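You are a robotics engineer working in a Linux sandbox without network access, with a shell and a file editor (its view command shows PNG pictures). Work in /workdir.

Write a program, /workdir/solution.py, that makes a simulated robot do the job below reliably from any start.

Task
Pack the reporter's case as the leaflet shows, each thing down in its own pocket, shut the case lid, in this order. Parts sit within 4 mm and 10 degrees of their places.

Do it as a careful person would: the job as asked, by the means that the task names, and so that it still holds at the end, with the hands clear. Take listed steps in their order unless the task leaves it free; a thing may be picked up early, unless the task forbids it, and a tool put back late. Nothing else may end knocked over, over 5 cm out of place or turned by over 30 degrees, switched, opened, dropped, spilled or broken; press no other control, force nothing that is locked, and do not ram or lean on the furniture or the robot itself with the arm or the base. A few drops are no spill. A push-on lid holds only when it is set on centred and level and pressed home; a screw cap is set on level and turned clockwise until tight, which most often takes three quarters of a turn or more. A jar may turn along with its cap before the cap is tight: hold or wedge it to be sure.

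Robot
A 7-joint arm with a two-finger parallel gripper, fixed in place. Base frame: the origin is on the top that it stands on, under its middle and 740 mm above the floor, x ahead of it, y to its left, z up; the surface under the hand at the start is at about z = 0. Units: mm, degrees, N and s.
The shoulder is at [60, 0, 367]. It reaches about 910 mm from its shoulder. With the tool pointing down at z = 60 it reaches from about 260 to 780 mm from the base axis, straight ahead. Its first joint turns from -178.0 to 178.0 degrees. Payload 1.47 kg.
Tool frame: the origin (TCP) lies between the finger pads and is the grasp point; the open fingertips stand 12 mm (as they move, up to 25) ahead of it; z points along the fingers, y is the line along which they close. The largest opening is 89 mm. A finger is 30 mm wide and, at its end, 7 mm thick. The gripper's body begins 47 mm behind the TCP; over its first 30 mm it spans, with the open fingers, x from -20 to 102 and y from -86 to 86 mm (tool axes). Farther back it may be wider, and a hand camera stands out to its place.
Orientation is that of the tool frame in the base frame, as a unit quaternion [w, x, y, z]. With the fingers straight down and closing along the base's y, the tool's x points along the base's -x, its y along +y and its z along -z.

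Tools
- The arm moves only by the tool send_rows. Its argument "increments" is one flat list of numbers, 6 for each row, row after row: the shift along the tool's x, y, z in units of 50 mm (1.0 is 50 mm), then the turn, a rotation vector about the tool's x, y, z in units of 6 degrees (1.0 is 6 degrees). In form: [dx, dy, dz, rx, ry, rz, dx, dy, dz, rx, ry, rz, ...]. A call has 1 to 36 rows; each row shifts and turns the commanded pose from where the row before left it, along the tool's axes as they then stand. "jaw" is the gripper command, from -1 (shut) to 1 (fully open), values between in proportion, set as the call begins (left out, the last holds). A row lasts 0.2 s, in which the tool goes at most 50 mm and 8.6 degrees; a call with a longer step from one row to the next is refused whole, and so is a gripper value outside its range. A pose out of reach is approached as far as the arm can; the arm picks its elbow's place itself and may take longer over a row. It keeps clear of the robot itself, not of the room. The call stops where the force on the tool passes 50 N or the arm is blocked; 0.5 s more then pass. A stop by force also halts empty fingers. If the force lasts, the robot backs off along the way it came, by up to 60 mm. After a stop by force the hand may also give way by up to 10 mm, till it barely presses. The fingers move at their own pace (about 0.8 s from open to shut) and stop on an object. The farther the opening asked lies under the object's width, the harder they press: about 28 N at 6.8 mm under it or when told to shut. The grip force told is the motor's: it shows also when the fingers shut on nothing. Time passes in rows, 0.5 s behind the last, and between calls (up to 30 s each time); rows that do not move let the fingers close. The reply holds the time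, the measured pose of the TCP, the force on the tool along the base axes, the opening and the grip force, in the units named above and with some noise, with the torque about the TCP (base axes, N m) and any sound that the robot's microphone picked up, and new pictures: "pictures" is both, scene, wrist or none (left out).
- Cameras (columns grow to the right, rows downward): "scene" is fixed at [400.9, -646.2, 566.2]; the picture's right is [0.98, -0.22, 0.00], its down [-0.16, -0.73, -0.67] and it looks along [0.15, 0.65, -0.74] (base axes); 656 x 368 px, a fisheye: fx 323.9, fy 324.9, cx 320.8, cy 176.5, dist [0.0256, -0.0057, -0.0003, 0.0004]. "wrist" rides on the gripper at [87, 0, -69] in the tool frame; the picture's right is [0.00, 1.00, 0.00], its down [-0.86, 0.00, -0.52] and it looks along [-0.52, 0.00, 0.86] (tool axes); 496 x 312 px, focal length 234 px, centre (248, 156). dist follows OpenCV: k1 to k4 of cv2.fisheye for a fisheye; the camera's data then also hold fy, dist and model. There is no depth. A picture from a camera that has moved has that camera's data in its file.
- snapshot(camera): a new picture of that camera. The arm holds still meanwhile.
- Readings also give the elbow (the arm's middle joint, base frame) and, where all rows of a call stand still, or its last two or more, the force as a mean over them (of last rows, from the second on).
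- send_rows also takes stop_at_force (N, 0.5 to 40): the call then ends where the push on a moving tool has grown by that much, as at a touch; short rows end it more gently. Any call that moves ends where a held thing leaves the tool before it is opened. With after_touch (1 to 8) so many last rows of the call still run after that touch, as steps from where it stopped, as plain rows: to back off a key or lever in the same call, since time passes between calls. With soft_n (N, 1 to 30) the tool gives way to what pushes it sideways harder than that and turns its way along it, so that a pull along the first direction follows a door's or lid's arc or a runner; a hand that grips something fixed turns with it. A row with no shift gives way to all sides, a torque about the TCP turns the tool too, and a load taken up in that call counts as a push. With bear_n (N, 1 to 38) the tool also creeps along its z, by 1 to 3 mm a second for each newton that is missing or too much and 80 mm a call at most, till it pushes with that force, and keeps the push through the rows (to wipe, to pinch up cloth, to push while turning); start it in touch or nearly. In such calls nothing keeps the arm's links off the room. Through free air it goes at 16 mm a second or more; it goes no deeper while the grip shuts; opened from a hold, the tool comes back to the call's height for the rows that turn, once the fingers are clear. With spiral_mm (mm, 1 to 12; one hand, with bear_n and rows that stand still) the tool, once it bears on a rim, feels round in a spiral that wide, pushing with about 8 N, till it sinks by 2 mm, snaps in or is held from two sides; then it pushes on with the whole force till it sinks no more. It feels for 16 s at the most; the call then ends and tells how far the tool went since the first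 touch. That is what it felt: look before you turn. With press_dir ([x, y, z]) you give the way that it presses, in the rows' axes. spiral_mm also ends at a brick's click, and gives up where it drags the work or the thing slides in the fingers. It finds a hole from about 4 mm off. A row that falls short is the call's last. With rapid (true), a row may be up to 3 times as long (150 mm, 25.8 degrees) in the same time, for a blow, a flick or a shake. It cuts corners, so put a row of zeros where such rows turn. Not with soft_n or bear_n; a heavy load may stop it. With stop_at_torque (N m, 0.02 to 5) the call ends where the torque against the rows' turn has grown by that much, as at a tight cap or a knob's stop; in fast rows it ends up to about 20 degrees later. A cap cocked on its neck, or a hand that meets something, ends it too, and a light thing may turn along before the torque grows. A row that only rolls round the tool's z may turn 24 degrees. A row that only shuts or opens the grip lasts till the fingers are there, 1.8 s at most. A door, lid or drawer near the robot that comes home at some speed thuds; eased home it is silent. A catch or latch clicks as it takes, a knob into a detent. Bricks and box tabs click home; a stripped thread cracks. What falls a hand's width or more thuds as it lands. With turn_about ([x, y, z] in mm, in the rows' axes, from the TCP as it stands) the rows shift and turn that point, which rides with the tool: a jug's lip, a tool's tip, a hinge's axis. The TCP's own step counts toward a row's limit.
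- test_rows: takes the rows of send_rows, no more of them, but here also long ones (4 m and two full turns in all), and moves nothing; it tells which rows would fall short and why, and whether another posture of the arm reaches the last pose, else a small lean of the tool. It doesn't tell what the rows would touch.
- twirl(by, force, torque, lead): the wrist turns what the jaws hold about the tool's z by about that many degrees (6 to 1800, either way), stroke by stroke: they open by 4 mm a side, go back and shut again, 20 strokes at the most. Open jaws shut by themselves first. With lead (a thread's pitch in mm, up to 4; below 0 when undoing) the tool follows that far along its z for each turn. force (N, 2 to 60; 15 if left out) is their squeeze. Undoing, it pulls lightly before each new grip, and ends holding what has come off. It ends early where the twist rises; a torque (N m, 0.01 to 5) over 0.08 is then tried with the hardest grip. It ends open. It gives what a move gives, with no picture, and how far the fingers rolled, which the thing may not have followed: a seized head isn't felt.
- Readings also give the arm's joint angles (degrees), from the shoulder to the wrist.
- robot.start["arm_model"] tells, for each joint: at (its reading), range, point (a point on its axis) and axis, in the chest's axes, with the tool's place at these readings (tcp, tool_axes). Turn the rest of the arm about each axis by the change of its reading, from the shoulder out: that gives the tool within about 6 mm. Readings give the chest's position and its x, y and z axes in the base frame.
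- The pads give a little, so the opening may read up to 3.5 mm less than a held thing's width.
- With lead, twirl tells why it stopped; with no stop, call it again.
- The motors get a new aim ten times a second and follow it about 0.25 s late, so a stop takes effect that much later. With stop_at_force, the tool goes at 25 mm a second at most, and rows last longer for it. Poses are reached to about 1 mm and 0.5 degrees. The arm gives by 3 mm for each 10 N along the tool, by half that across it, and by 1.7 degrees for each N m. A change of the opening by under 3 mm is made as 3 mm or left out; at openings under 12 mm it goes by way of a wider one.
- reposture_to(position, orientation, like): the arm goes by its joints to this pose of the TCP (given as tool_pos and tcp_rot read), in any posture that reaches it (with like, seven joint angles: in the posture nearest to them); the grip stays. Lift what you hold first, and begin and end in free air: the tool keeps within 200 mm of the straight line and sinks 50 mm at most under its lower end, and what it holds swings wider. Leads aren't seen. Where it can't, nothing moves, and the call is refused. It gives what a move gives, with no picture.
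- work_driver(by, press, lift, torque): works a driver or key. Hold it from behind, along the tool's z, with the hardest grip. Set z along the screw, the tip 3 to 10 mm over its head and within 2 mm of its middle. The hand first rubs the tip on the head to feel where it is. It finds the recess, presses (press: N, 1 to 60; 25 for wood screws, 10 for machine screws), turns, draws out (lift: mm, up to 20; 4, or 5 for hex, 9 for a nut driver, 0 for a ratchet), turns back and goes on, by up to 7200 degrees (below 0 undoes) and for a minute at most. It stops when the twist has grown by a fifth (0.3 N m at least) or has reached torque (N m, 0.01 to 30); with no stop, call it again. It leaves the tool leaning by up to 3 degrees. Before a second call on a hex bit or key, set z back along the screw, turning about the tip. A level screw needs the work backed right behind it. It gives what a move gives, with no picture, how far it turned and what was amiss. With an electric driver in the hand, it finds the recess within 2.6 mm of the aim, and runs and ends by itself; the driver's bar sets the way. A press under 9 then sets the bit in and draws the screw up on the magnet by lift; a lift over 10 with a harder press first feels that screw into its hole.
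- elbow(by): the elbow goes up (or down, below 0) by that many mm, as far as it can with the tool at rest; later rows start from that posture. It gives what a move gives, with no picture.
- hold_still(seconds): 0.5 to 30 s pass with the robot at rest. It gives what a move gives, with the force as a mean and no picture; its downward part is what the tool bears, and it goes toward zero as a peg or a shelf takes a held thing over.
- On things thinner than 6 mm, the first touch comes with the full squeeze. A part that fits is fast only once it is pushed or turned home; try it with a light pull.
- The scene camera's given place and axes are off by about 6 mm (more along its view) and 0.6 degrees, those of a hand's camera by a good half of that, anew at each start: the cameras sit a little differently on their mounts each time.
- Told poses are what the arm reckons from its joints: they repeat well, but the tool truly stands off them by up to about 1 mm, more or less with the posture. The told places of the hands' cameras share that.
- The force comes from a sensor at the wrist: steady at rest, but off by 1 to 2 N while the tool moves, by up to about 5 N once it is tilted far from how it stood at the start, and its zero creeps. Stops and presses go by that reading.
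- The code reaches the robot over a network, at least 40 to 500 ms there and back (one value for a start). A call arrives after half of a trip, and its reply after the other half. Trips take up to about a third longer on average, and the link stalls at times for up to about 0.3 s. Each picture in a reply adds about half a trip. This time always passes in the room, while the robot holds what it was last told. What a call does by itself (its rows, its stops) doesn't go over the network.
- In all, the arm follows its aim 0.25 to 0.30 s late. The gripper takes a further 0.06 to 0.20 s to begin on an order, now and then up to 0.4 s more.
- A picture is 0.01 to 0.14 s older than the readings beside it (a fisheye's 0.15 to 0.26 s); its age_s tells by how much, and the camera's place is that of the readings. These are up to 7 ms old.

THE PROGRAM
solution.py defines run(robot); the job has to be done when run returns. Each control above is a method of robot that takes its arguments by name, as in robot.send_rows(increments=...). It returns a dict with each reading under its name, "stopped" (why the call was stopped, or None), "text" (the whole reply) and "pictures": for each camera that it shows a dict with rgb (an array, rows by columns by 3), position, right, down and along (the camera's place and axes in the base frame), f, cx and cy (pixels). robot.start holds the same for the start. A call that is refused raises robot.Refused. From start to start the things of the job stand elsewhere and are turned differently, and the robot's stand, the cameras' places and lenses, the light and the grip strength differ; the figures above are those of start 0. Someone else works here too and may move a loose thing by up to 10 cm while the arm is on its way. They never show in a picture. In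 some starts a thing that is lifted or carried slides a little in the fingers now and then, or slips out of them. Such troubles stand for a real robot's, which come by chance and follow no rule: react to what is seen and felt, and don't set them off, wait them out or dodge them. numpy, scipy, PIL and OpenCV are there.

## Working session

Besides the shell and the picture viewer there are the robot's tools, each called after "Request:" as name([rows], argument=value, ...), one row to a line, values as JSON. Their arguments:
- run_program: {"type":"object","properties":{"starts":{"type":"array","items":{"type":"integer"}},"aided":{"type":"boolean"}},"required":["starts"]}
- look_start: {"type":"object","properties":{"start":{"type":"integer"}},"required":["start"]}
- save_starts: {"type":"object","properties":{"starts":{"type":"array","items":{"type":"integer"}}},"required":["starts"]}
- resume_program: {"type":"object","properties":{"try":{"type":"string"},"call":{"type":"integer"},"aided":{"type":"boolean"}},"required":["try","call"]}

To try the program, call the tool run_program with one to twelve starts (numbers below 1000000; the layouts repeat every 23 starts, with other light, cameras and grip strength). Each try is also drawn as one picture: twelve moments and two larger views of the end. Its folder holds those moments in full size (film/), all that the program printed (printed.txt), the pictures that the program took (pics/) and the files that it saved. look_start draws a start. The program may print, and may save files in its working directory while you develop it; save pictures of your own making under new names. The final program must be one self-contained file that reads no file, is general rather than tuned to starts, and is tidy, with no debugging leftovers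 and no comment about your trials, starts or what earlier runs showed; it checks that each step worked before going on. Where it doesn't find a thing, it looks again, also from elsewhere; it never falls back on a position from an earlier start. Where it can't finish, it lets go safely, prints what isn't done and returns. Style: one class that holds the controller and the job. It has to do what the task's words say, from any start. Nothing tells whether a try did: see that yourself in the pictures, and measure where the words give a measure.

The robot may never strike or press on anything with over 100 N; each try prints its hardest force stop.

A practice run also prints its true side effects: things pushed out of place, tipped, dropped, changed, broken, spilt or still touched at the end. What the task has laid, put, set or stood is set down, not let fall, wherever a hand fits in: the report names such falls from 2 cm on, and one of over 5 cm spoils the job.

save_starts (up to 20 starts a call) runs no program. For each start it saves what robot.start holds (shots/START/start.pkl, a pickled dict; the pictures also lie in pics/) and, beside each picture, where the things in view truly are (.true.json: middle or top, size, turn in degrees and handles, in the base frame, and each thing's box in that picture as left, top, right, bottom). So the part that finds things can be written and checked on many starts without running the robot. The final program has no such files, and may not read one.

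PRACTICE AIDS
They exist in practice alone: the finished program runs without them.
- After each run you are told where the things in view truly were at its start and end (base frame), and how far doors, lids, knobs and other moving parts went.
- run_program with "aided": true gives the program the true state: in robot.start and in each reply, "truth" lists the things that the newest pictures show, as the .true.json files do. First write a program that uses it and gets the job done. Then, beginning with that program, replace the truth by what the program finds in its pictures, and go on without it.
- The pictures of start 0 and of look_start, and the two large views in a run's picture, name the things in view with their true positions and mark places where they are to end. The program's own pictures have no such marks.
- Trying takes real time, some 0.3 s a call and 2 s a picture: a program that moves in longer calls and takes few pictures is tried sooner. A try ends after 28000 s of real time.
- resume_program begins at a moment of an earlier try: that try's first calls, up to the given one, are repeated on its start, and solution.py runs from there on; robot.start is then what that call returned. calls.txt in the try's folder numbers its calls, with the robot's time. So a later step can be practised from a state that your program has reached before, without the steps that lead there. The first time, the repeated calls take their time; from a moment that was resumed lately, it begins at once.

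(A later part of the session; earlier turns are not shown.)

```bash
cd /workdir && ls && wc -l src/*.py
```

```text
__pycache__
build.sh
cam.py
dev
dr.py
ed.py
fallback_024.py
final_032.py
fitcase.py
mont.py
off.py
ortho.py
packer.py
pics
runs
shots
solution.py
src
src_024
src_031
src_032
start0
sy.sh
t_avg.py
t_cal.py
t_case.py
t_crop.py
t_d0.py
t_dbg.py
t_det.py
t_dg.py
t_dp.py
t_drop.py
t_dt.py
t_dv.py
t_grip.py
t_h.py
t_hold.py
t_ins.py
t_lay.py
t_leaf.py
t_mem.py
t_plan.py
t_plan2.py
t_prof.py
t_rec.py
t_tr.py
t_trk.py
t_wall.py
t_x.py
t_y.py
t_z.py
tr.py
v
   186 src/00_head.py
   132 src/10_geom.py
   108 src/20_arm.py
   133 src/30_move.py
   133 src/40_see.py
   182 src/50_case.py
   431 src/60_parts.py
   116 src/65_hunt.py
   177 src/70_plan.py
   407 src/80_job.py
     4 src/99_tail.py
  2009 total
```

```bash
cd /workdir && cat src/00_head.py src/80_job.py
```

```text
"""Packs the reporter's case as its leaflet shows and shuts the lid.

Lengths are in mm, angles in degrees, poses are 4 x 4 matrices. The case frame lies on the table
under the case, with x from the hinge to the handle and y along the hinge.
"""
from functools import lru_cache, partial
from itertools import islice, product
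from types import SimpleNamespace as Record

import cv2
import numpy as np
from numpy.linalg import inv, norm
from scipy import ndimage
from scipy.spatial.transform import Rotation

UP = np.array([0.0, 0.0, 1.0])

# The arm: upper arm and forearm as (offset, length), then the wrist and the hand.
UPPER_ARM, FOREARM = (52.5, 293.0), (-77.5, 342.5)
WRIST_OFFSET, WRIST_MOTOR, HAND_LENGTH = 76.0, 50.0, 247.0
FULL_OPENING = 89.0

# The case and the board that it stands on.
BOARD_TOP, RACK_FLOOR, CRADLE_FLOOR, RACK_TOP, FOAM_TOP = 10.0, 14.0, 15.7, 28.0, 48.0
BOARD_SIZE = (314.0, 800.0)
CASE_MIDDLE, CASE_SIZE = (5.0, 0.0, 29.25), (190.0, 310.0, 38.5)
HINGE, LID_OPEN, SHUT_LID_TOP = (-94.0, 0.0, 50.0), 105.0, 81.0
LID_PARTS = [((99, 0, 18), (190, 310, 36)), ((202, 0, 17), (16, 70, 14))]
RACKS = [((-120, -280, 19), (34, 170, 18)), ((-120, 280, 19), (36, 150, 18)),
         ((-45, 280, 19), (50, 150, 18))]
CRADLE = [((-56, -226, 19), (37, 12, 18)), ((-56, -344, 19), (37, 12, 18))]
NOTCH = [(0, 0, (300, 500, 68)), (-46, 0, (40, 400, 96)), (96, 0, (140, 400, 96)),
         (0, -68, (80, 100, 96)), (0, 118, (80, 200, 96))]

# The leaflet leans back somewhere behind the board: the area where its foot may be, its lean, its width and length,
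# and its dark pictures as (across, up, width, height, turn).
LEAFLET_AREA, LEAFLET_LEAN, LEAFLET_SIZE = (-350, -180, -470, -200), 30.0, (420.0, 306.0)
LEAFLET_PICTURES = [(126, 75, 137, 83, 0), (-26, 77, 125, 69, -9), (-152, 64, 86, 46, -9), (-148, 196, 83, 45, -9),
                    (-50, 196, 83, 45, -9)]

# Where the parts lie, beside the case, as (x from, x to, y from, y to), and how high they are carried.
SIDES = [(-215, 190, -450, -160), (-160, 190, 160, 480)]
INSIDE, ALONGSIDE, EVERYWHERE = (-80, 90, -140, 145), (-215, 190, -450, 480), (-280, 200, -560, 560)
CARRY_HEIGHT = 88.0

# How far the hand stands back before it takes a part, and how much wider it opens to let go.
APPROACH, RELEASE = 48.0, 4.0

# The opening asked for a soft part, which the full grip would squash.
SOFT_GRIP = {"muff": 31.0}

# Where a part that has met its pocket's rim is tried next, round the place that the camera gives.
TAPS = [(0, 0), (0, 0), (1.3, 0), (-1.3, 0), (0.6, 1.2), (-0.6, -1.2), (-0.6, 1.2), (0.6, -1.2), (2.6, 0), (-2.6, 0)]

# The pull (N) on a part that sticks, the arm's give (mm/N) along the tool's axes, and when to give up.
FREEING_PULL, ARM_GIVE = 21.0, (0.15, 0.15, 0.3)
MOST_SETBACKS = {"searches": 30, "collisions": 2}

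# The parts, in their own frames: z is the axis of a round part and points up in a packed box.
SHAPES = {
    "battery": ("box", (100, 24, 30)), "microphone": ("round", (21, 21, 180)),
    "recorder": ("box", (108, 50, 30)), "cell": ("round", (14, 14, 49)),
    "adaptor": ("round", (19, 19, 52)), "white wallet": ("box", (32, 12, 42)),
    "blue wallet": ("box", (32, 12, 42)), "red wallet": ("box", (32, 12, 42)),
    "cube": ("box", (38, 38, 34)), "muff": ("round", (40, 40, 46)),
    "pod": ("round", (40, 40, 26)), "tape": ("round", (42, 42, 25)),
}

# How the parts look: the profiles (z, radius) of the round ones, and the bevels of the boxes.
PROFILES = {
    "microphone": [(-90, 9.6), (30, 10.5), (90, 10.5)],
    "cell": [(-23.9, 7), (23.6, 7)],
    "adaptor": [(-25.2, 9.5), (25.6, 9.5)],
    "muff": [(-23, 16), (-19.8, 20), (10, 20), (20, 16.5)],
    "pod": [(-13, 17.5), (-11, 19.7), (10.5, 20), (13, 18)],
}
BEVELS = {"recorder": 2.8, "battery": 3.2}

# Printed edges, each with 1 where it is lighter inside or above, -1 where darker and 0 where either:
# panels (x from, x to, half width) and discs (x, radius) on the top, and bands (z) round the side.
PANELS = {"recorder": [(-51, -22, 20, 1), (-11.2, 28.2, 17.3, 1)]}
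DISCS = {"recorder": [(39.3, 7, 0)], "cube": [(0, 11, -1)], "tape": [(0, 11, -1)], "adaptor": [(0, 7.7, -1)]}
BANDS = {"adaptor": [(3.7, -1), (15, 1)], "cell": [(11.1, 0)], "microphone": [(30, 1)]}


def ring(radius, z, count=8):
    return [(radius * np.cos(a), radius * np.sin(a), z) for a in np.arange(count) * 2 * np.pi / count]


def flank(radius, *heights):
    return [(radius * np.cos(a), radius * np.sin(a), z) for z in heights for a in (-0.7, 0, 0.7)]


# The tones seen at points of a part, and contrasts as (face, dark points, light points).
# A round part is taken with its x towards the camera. White counts only on top, where the light falls.
PLAIN = {"battery": "teal", "blue wallet": "blue", "red wallet": "red", "muff": "yellow", "pod": "purple"}
TONES = {
    **{kind: [(tone, np.array(list(product((-0.27, 0.27), repeat=3))) * SHAPES[kind][1])]
       for kind, tone in PLAIN.items()},
    "white wallet": [("white", [(x * s, y * s, z * s) for s in (-1, 1) for a in (-10, 0, 10)
                                for x, y, z in ((a, 0, 21), (a, 6, 14), (a, 6, -14), (16, 0, a))])],
    "recorder": [("red", [(39, 0, 15)]), ("grey", [(x, 0, 0) for x in (-40, -20)])],
    "microphone": [("grey", [(0, 0, z) for z in range(-75, 80, 25)])],
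    "cell": [("green", flank(6, -18, -10, -2, 8)), ("bare", [(0, 0, 22)])],
    "adaptor": [("grey", [(0, 0, -15), (0, 0, 5), (0, 0, 22)])],
    "cube": [("white", [point for point in product((-17, -13, 13, 17), repeat=3) if np.abs(point).sum() == 43])],
    "tape": [("grey", ring(17, 12.4)), ("core", ring(7, 12.5))],
}
CONTRASTS = {
    "recorder": [((0, 0, 1), [(x, y, 15) for x in (-16.5, -16.5, 33) for y in (-13, 13)],
                  [(x, y, 15) for x in (-30, -5, 22) for y in (-13, 13)])],
    "microphone": [((1, 0, 0), flank(10, -70, -30, 0, 22), flank(10, 35, 50, 70, 85))],
    "adaptor": [((0, 0, 1), ring(5.8, 26), ring(8.5, 26)), ((0, 0, 1), ring(13, 26), ring(8.5, 26)),
                ((1, 0, 0), flank(9.5, 7, 9, 12), flank(9.5, -15, -1, 20))],
    "cube": [((0, 0, 1), ring(6, 17), ring(15, 17))],
    "tape": [((0, 0, 1), ring(6, 12.5), ring(17, 12.5))],
}

# Contrasts too fine to search by, which tell a part's ends apart: a wallet's seam, a battery's dots,
# a pod's zip, a cube's lettering, the metal beyond a cell's sleeve.
SEAM = [(face, [(x, y, z) for z in (11, 11)], [(x, y, z) for z in (8, 14)])
        for x, y, face in [(16 * s, y, (s, 0, 0)) for s in (-1, 1) for y in (-2, 0, 2)]
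        + [(x, 6 * s, (0, s, 0)) for s in (-1, 1) for x in range(-12, 13, 4)]]
FINE_MARKS = {
    **{kind: SEAM for kind in SHAPES if "wallet" in kind},
    "battery": [((0, 0, 1), [(x, 6, 15) for x in range(20, 39, 2)], [(x, 0, 15) for x in range(20, 39, 2)])],
    "pod": [((x, y, 0), [(20 * x, 20 * y, 3)] * 2, [(20 * x, 20 * y, z) for z in (0, 6)])
            for x, y, _ in ring(1, 0, 24)],
    "cube": [((x, y, 0), *([(19 * x + a * y, 19 * y + a * x, z) for a in range(-10, 11, 2) for z in heights]
                           for heights in ((5, 7), (-1, 13)))) for x, y, _ in ring(1, 0, 4)],
}
SLEEVE_MIDDLE = -6.9
BARE_METAL = [(np.sqrt(49 - y * y), y, z) for z in (15, 18, 21) for y in range(-5, 6)]

# What a search for a part looks for first: a tone, or else many edges, at a point of it, or else on top.
CUES = {**{kind: (tone, (0, 0, 0)) for kind, tone in PLAIN.items()}, "white wallet": ("white", None),
        "recorder": ("red", (39, 0, 15)), "microphone": (None, (0, 0, 60)), "cell": ("green", (0, 0, -6)),
        "adaptor": (None, (0, 0, 20)), "cube": ("white", (13, 13, 17)), "tape": (None, (0, 0, 10))}
HUES = {"red": (2, 14), "yellow": (54, 26), "green": (128, 40), "teal": (186, 22), "blue": (217, 22),
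        "purple": (275, 30), "core": (28, 25)}

# The rounds in which poses of a tumbled part are improved: how many are kept, the stride and the blur (pixels).
TRIALS = [(600, 3, 3), (400, 2.5, 2), (300, 2, 2), (200, 1.5, 2), (150, 1.5, 0.8), (100, 1, 0.8), (60, 1, 0.8),
          (60, 0.7, 0.8)]

# The match that a part has to reach, more where racks or other parts can look somewhat like it,
# and what is added to that in each round of a search.
CLEAR_MATCH = {**dict.fromkeys(SHAPES, 0.35), "white wallet": 0.68, "cube": 0.62, "red wallet": 0.55,
               "adaptor": 0.47, "recorder": 0.47, "tape": 0.47, "microphone": 0.42}
MARGINS = (0.08, 0.0, -0.06)

# The leaflet's steps: for each pocket its part, its middle (x, y) and the height of its floor.
STEPS = [
    [("battery", -3, -86, 34), ("microphone", -55, -52, 34), ("recorder", 59, -86, 34)],
    [("cell", x, -3, 18) for x in (-15, 15, 45, 75)] + [("adaptor", x, 35, 18) for x in (-11, 29, 69)],
    [("white wallet", 73, 73, 24), ("blue wallet", 32, 73, 24), ("red wallet", -9, 73, 24)],
    [("cube", 65, 124, 32), ("muff", 3, 124, 24), ("pod", -57, 124, 37), ("tape", -57, 68, 37)],
]


class CasePacker:
    """The controller and the job."""

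    def __init__(self, robot):
        self.robot = robot
        model = robot.start["arm_model"]
        self.shoulder = np.add(robot.start["chest position"], model["point"][0])
        self.joint_range = np.array(model["range"], float)
        self.note(robot.start)
        self.aim = self.tool.copy()
        self.mount = np.eye(4)
        self.lens = inv(self.tool) @ self.camera_pose(robot.start["pictures"]["wrist"])
        self.first_view = self.make_view(robot.start["pictures"]["wrist"])
        self.case = self.board = self.leaflet = None
        self.lid_angle = LID_OPEN
        self.things, self.held = [], None
        self.case_views, self.barred = [], []
        self.random = np.random.default_rng(0)
        self.setbacks = dict.fromkeys(MOST_SETBACKS, 0)
        self.steps = [[Record(kind=kind, x=x, y=y, floor=floor, thing=None)
                       for kind, x, y, floor in step] for step in STEPS]
        self.pockets = [pocket for step in self.steps for pocket in step]

    def say(self, *a): print('[%s]' % (len(getattr(self.robot, 'log', 'x')) - 1), *[np.round(x, 2).tolist() if isinstance(x, (float, np.ndarray, np.floating)) else x for x in a])  # DEV
    dbg = {}  # DEV
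    def rec(self, tag, kind, pose, view): self.dbg.setdefault('rec', []).append((tag, kind, pose.copy(), len(self.robot.log) - 1, self.case.copy(), [(t.kind, t.pose.copy(), bool(t.pocket)) for t in self.things if t is not self.held]))  # DEV
    # ------------------------------------------------------------------ keeping track of things

    def sits(self, pose, pocket):
        """Whether a pose is that of the pocket's part, packed."""
        seat = self.seat(pocket)
        turn = min(norm(self.turn_between(twin, pose)) for twin in self.twins(pocket.kind, seat))
        return norm((seat - pose)[:3, 3]) < 3.5 and turn < 9

    def register(self, thing):
        """Notes a part as packed if it sits in a pocket of its own kind."""
        for pocket in self.pockets:
            if pocket.kind == thing.kind and not pocket.thing and self.sits(thing.pose, pocket):
                thing.pocket, pocket.thing = pocket, thing

    def packed_in_place(self, views):
        """Whether the views show the packed parts, three of them at least, where they are thought to be."""
        matches = [self.match(thing.kind, thing.pose, views, self.scenery(but=thing))
                   for thing in self.things if thing.pocket]
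        scores = [score for score, shown in matches if shown > 0.5]
        self.say(' packed', np.array(scores))  # DEV
        return len(scores) > 2 and np.median(scores) > 0.35

    def track_case(self, views):
        """Brings the case's pose, and that of what is packed, up to date. Tells whether the views show it there."""
        solids = self.obstacles() + ([self.body(self.held.kind, self.tool @ self.held.grip)] if self.held else [])
        case, _, share, count = self.fit_case(self.case, views, (5, 3, 2, 2), solids)
        self.say(' case', (inv(self.case) @ case)[:2, 3], self.turn_between(self.case, case)[2], share, count)  # DEV
        if share > 0.55:
            self.move_case(case)
        return share > 0.55 or not count or self.packed_in_place(views)

    def move_case(self, case):
        for thing in self.things:
            if thing.pocket:
                thing.pose = case @ inv(self.case) @ thing.pose
        self.case = case

    def refind_case(self):
        """Looks from high up for a case that is no longer where it was."""
        views = self.survey(INSIDE, 3, 400)
        fits = [self.fit_case(case, views, (6, 4, 3, 2, 2)) for case in [self.case, *map(self.spot_case, views)]]
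        case, _, share, count = max(fits, key=lambda fit: fit[3])
        self.say('refind case', (inv(self.case) @ case)[:2, 3], self.turn_between(self.case, case)[2], share)  # DEV
        if share > 0.45 and count > 60 and not self.packed_in_place(views):
            self.move_case(case)

    def overview(self, areas, height):
        """Pictures of some areas, by which the case is tracked and parts that are gone are forgotten."""
        self.count_setback("searches")
        self.set_jaws(0)
        views = [view for area, count in areas for view in self.survey(area, count, height)] or [self.look()]
        if not self.packed_in_place(views) and not self.track_case(views):
            self.refind_case()
        elif self.case_views:
            self.case, self.mount, _, _ = self.fit_case(self.case, self.case_views + views, (3, 2, 2),
                                                        self.lid_solids(), unknowns=9)
            self.board = self.case
        self.case_views = []
        self.things = [thing for thing in self.things if not self.gone(thing, views)]
        return views

    def search(self, kinds, hints=()):
        """Looks for missing parts till those of these kinds are found: round a hinted pose, then ever farther off."""
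        near = self.around(hints[0], 140) if hints else None
        rounds = [(near, [(near, 5)], 235), (ALONGSIDE, [(SIDES[1], 7), (INSIDE, 4), (SIDES[0], 7)], 215),
                  (EVERYWHERE, [(EVERYWHERE, 16)], 290)]
        trail = Record(examined=[], fits=[])
        for (area, shots, height), trail.margin in zip(rounds, MARGINS):
            if area and any(map(self.missing, kinds)):
                views = self.overview(shots, height)
                for kind in filter(self.missing, SHAPES):
                    self.hunt(kind, area, views, list(hints) if kind in kinds else [], trail)
                self.unburden(views)
                self.say('search', len(views), 'missing', list(filter(self.missing, SHAPES)))  # DEV

    def refind(self, thing):
        """Forgets a part that doesn't seem to be where it was and looks for it. Tells whether it had moved."""
        self.say('REFIND', thing.kind)  # DEV
        self.things = [other for other in self.things if other is not thing]
        if thing.pocket:
            thing.pocket.thing = None
        self.search([thing.kind], [thing.pose])
< truncated lines 269-311 >
...free."""
        if not self.touch(self.shift(0, 0, 12) @ self.aim, force=9, step=4) or not self.holding():
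            return True
        for _ in range(24):
            axes, (force, torque) = self.tool[:3, :3], np.split(self.wrench - unloaded, 2)
            pulled = self.nudged(self.aim, [*axes @ ((force + FREEING_PULL * UP) @ axes * ARM_GIVE), *2 * torque])
            self.follow([pulled @ self.shift(x, 0, 0) @ self.turn(z=z) for x, z, _ in ring(0.6, 0, 4)] + [pulled] * 3)
            self.say(' STUCK', self.tool[2, 3], self.wrench - unloaded)  # DEV
            if self.wrench[2] - unloaded[2] > -5:
                return True
        self.glide(self.tool)
        return False

    def take(self, thing, plan):
        """Looks at a part from close by, grips it and lifts it. Tells whether the hand now holds it."""
        self.say('take', thing.kind, 'cost', plan.cost, 'to', 'pocket' if plan.pocket else self.carry(inv(self.board), plan.target[:3, 3]), 'lean', *[self.angle((q @ plan.hold)[:3, 2], -UP) for q in (plan.source, plan.target)])  # DEV
        hold, back = inv(thing.pose) @ plan.source @ plan.hold, self.shift(0, 0, -APPROACH)
        self.set_jaws(plan.opening)
        if not self.travel(thing.pose @ hold @ back):
            self.say(' NO WAY')  # DEV
            self.barred.append(thing.pose @ hold)
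            return False
        view = self.look()
        doubted = [other for other in self.things if other is not thing and self.gone(other, [view])]
        found_twice = any(norm((barred - thing.pose @ hold)[:3, 3]) < 40 for barred in self.barred)
        if not self.confirm(thing, view) and not found_twice:
            doubted = [thing]
        goal = thing.pose @ hold
        if not doubted:
            unloaded = self.wrench
            self.glide(goal @ back)
            if self.touch(goal) < 3:
                self.set_jaws(SOFT_GRIP.get(thing.kind, 0))
                slack = (inv(self.tool) @ goal)[:3, 3] * (1, 0, 1)
                self.held, thing.grip, thing.width = thing, self.shift(*slack) @ inv(plan.hold), plan.width
                self.say(' grip', self.opening, self.wrench[:3])  # DEV
                if self.holding() and self.pull_free(unloaded):
                    self.rise()
                    return True
            self.let_go(plan.opening)
        if not self.refind(doubted[0] if doubted else thing):
            self.barred.append(goal)
        return False

    def check_grip(self, view, stops=()):
        """Measures how the held part sits in the fingers: as it was taken, slid down, or off to one side.

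        One view hardly tells the last two apart. After a touch, the heights that can stop the part help.
        """
        kind, pose, closing = self.held.kind, self.tool @ self.held.grip, self.tool[:3, 1]
        across = np.cross(closing, UP) / norm(np.cross(closing, UP))
        down = np.cross(closing, across)
        level = np.array([(*closing, 0, 0, 0), (*across, 0, 0, 0)])
        sliding = np.array([level[0], (*down, 0, 0, 0), (0, 0, 0, *closing)])
        if self.held.width not in SHAPES[kind][1]:
            sliding = np.eye(6)
        starts = [(0 * down, level * [[1], [0.05]], (3, 2))]
        starts += [(way * down, sliding, (5, 4, 3, 2, 2)) for way in (0, 4, 8)]
        starts += [(way * across, level, (5, 3, 2)) for way in (0, -5, 5)]
        squash = np.diag([1, self.opening / self.held.width if kind in SOFT_GRIP else 1, 1, 1])
        squash, solids = self.tool @ squash @ inv(self.tool), self.near(pose[:3, 3], self.scenery())
        fits = [self.fit_part(kind, squash @ self.shift(*way) @ pose, [view], reaches, solids, freedom)
                for way, freedom, reaches in starts]
        scores = np.array([self.match(kind, fit, [view], solids, colour=0)[0] for fit in fits])
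        fits = inv(squash) @ fits
        for i, fit in enumerate(fits):
            way, foot = (fit - pose)[:3, 3], self.foot(kind, fit)
            unfelt = max(0, min([abs(foot - stop) for stop in stops], default=0) - 2)
            scores[i] -= (0.08 * (i > 0) + 0.02 * max(abs(way @ across), way[2]) + 0.04 * min(unfelt, 3)
                          + 0.012 * norm(self.turn_between(fit, pose)))
        best = fits[scores.argmax()] if scores.max() > 0.25 else pose
        self.say(' in hand', stops, self.tool[:3, :3].T @ (best - pose)[:3, 3], self.held.grip[:3, :3] @ self.turn_between(pose, best), scores)  # DEV
        self.rec('held', kind, best, view)  # DEV
        self.held.grip = inv(self.tool) @ best

    def over(self, target, height):
        """The tool's pose that has the held part over a target pose, with its foot at this height."""
        return self.shift(0, 0, height - self.foot(self.held.kind, target)) @ target @ inv(self.held.grip)

    def held_foot(self):
        return self.foot(self.held.kind, self.tool @ self.held.grip)

    def resight(self, plan, stops=()):
        """Looks at the held part and the case, and moves the target with it. Tells whether both are still there."""
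        view, case = self.look(), self.case
        if not self.holding():
            return False
        self.check_grip(view, stops)
        if plan.pocket and not self.track_case([view]):
            self.rise()
            self.refind_case()
            return False
        plan.target = self.case @ inv(case) @ plan.target
        return True

    def bring(self, plan):
        """Carries the held part over its target and looks at both. Tells whether the plan still stands."""
        if not self.travel(self.over(plan.target, CARRY_HEIGHT)):
            self.say(' NO WAY')  # DEV
            self.barred.append(plan.target @ plan.hold)
            return False
        if not self.resight(plan):
            return False
        x, y, z = (plan.target @ (inv(self.held.grip) - plan.hold))[:3, 3]
        return np.hypot(x, y) < 4 and z > -3 and norm(self.turn_between(inv(self.held.grip), plan.hold)) < 7

    def lower(self, plan):
        """Lowers the held part till it stands, feeling round a pocket's rim. Tells whether it is down."""
        floor, height = self.foot(self.held.kind, plan.target), CARRY_HEIGHT
        for number, (x, y) in enumerate(TAPS):
            target = self.shift(*self.tool[:3, :2] @ (x, y) * (1, 1, 0)) @ plan.target
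            self.glide(self.over(target, height), 5)
            self.touch(self.over(target, floor - 9), step=4)
            self.say(' tap', number, 'off', self.case[:3, :3].T @ (self.tool @ self.held.grip - plan.target)[:3, 3], self.wrench[:3], self.opening)  # DEV
            if not self.holding():
                return False
            if self.held_foot() < floor + 2.5 or not plan.pocket:
                return self.held_foot() < floor + 9
            felt = self.held_foot()
            if not self.resight(plan, stops=(floor, FOAM_TOP - 1.5)):
                return False
            if self.held_foot() < floor + 2.5:
                return True
            if max(felt, self.held_foot()) < FOAM_TOP - 6:
                self.touch(self.shift(0, 0, floor - 5 - self.held_foot()) @ self.aim, force=12, step=2)
                if number or self.held_foot() < floor + 3:
                    return True
            elif felt > FOAM_TOP + 10 and self.held_foot() > FOAM_TOP + 6:
                return False
            height = FOAM_TOP + 6
            self.glide(self.shift(0, 0, height - self.held_foot()) @ self.aim, 5)
        return False

    def deliver(self, plan):
        """Sets the held part down at the plan's target or, failing that, on the board."""
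        thing, pocket = self.held, plan.pocket
        for attempt in range(6):
            thing.pose = self.tool @ thing.grip
            if not self.holding():
                self.say(' LOST', self.opening)  # DEV
                self.held = None
                self.rise()
                self.refind(thing)
                return
            if attempt:
                again = self.plan_to_pocket(thing, pocket) if pocket and attempt < 3 else None
                plan = again or self.plan_to_board(thing) or plan
            if self.bring(plan):
                if self.lower(plan):
                    break
                pocket = None
                self.rise()
        else:
            self.touch(self.shift(0, 0, -self.held_foot() - 5) @ self.aim)
        self.leave(thing, plan)

    def leave(self, thing, plan):
        """Lets go of a part that has been set down, and looks for it anew unless it was felt and is seen in place."""
        thing.pose = self.levelled(thing.kind, self.tool @ thing.grip)
        felt_down = thing.pose[2, 3] < plan.target[2, 3] + 4
        thing.pose[2, 3], thing.level, thing.views = plan.target[2, 3], True, []
        self.let_go(thing.width + RELEASE)
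        placed = felt_down and self.confirm(thing, self.look())
        if not placed or (plan.pocket and not self.sits(thing.pose, plan.pocket)):
            self.refind(thing)
        elif plan.pocket:
            self.register(thing)
        elif thing.kind in FINE_MARKS:
            thing.pose = self.right_way_round(thing.kind, thing.pose, self.close_views(thing.pose))
            self.say(' votes', self.dbg['votes'])  # DEV

    # ------------------------------------------------------------------ the job

    def next_move(self, pocket):
        """The part to move next to fill this pocket, and how: straight in, to a better place, or out of the way.

        What has fallen onto the case goes first.
        """
        loose = [thing for thing in self.things if not thing.pocket]
        fallen = [thing for thing in loose if self.distance(self.case_solid(), (*thing.pose[:2, 3], RACK_TOP)) < 0]
        wanted = [thing for thing in loose if thing.kind == pocket.kind]
        beside = [thing for thing in loose if thing.kind != pocket.kind and any(
            self.distance(self.body(other.kind, other.pose), self.part_balls(thing.kind, thing.pose)[:, :3]).min() < 45
            for other in wanted)]
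        straight_in, aside = partial(self.plan_to_pocket, pocket=pocket), partial(self.plan_to_board, away=100)
        for things, planner in (([thing for thing in fallen if thing.kind == pocket.kind], straight_in),
                                (fallen, self.plan_to_board), (wanted, straight_in), (wanted, self.plan_to_board),
                                (beside, aside)):
            options = [(thing, plan) for thing, plan in zip(things, map(planner, things)) if plan]
            if options:
                return min(options, key=lambda option: option[1].cost)
        return None, None

    def fill(self, pocket):
        """Brings a part of the right kind into the pocket."""
        for _ in range(8):
            if pocket.thing:
                return
            thing, plan = self.next_move(pocket)
            if plan is None:
                self.say('NO PLAN', pocket.kind)  # DEV
                return
            if self.take(thing, plan):
                self.deliver(plan)

    def inspect(self):
        """Looks over the packed case, and looks again for any part that isn't seen in its pocket."""
        self.set_jaws(0)
        views = self.survey(INSIDE, 4, 240)
        for thing in [pocket.thing for pocket in self.pockets if pocket.thing]:
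            fit = self.measure(thing.kind, thing.pose, views, self.scenery(but=thing))
            self.say('inspect', thing.kind, self.case[:3, :3].T @ (fit.pose - self.seat(thing.pocket))[:3, 3], fit.level, fit.score)  # DEV
            if fit.score < 0.25 or not self.sits(self.right_way_round(thing.kind, fit.pose, views), thing.pocket):
                self.refind(thing)

    def pack(self):
        """Fills the pockets step by step. Tells whether all parts are seen to be in."""
        self.find_leaflet()
        self.detect(self.overview([(area, 6) for area in SIDES], 250), ALONGSIDE)
        self.say('detect: missing', list(filter(self.missing, SHAPES)))  # DEV
        self.search(SHAPES)
        for _ in range(3):
            for step in self.steps:
                for pocket in step:
                    self.fill(pocket)
                self.search([pocket.kind for pocket in step])
                for pocket in step:
                    self.fill(pocket)
            self.inspect()
            if all(pocket.thing for pocket in self.pockets):
                return True
        return False

    def lid_way(self, side, roll):
        """Tool poses for the shut fingers: down behind the lid, then round with it till it is nearly shut."""
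        tips = [self.carry(self.lid_pose(angle), (np.interp(angle, (15, 55), (182, 168)),
                                                  np.interp(angle, (15, 55), (0, side)), LID_PARTS[0][1][2]))
                for angle in np.arange(LID_OPEN + 6, 9, -1.5)]
        hand = self.turn(z=self.turn_between(np.eye(4), self.case)[2] + roll) @ self.turn(x=180)
        return np.array([self.shift(*tip + self.tip(0) * UP - 7 * self.case[:3, 0]) @ hand
                         for tip in [tips[0] + 90 * UP] + tips])

    def shut_lid(self):
        """Swings the lid over and presses it till its catch takes. Tells whether it then lies flat."""
        self.set_jaws(0)
        for side, roll in product((-90, -125, 90), (90, -90)):
            way = self.lid_way(side, roll)
            if self.postures(way).usable.all() and self.travel(way[0]):
                if self.touch(way[1]) < 3:
                    break
                self.glide(way[0])
        else:
            return False
        self.follow(way[2:38], stop_at_force=30)
        self.follow(self.line(self.aim, way[38], 5) + list(way[39:]), stop_at_force=30)
        self.lid_angle = 0
        flat = self.aim.copy()
        flat[2, 3] = SHUT_LID_TOP + self.tip(0)
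        for force in (14, 22, 32, 40):
            self.touch(self.shift(0, 0, -16) @ flat, force, step=2)
            self.glide(self.shift(0, 0, 20) @ flat, 5)
            gap = self.touch(self.shift(0, 0, -8) @ flat, force=2, step=1.5) - 8
            self.say('lid', force, 'gap', gap)  # DEV
            if abs(gap) < 2.5:
                break
        return abs(gap) < 2.5

    def do_job(self):
        undone = "the case was not found"
        try:
            if self.find_case():
                undone = "the lid is not shut"
                if self.pack() and self.shut_lid():
                    undone = None
                self.glide(self.shift(0, 0, max(0, 260 - self.aim[2, 3])) @ self.aim)
        except (self.robot.Refused, RuntimeError) as reason:
            print("Giving up:", reason)
            self.aim = self.tool.copy()
            if self.held:
                self.touch(self.shift(0, 0, -self.held_foot() - 5) @ self.aim)
                self.let_go(self.held.width + RELEASE)
        empty = ", ".join(pocket.kind for pocket in self.pockets if not pocket.thing)
        print(f"Not done: {undone}; not packed: {empty or 'nothing'}." if undone else "The case is packed and shut.")
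```

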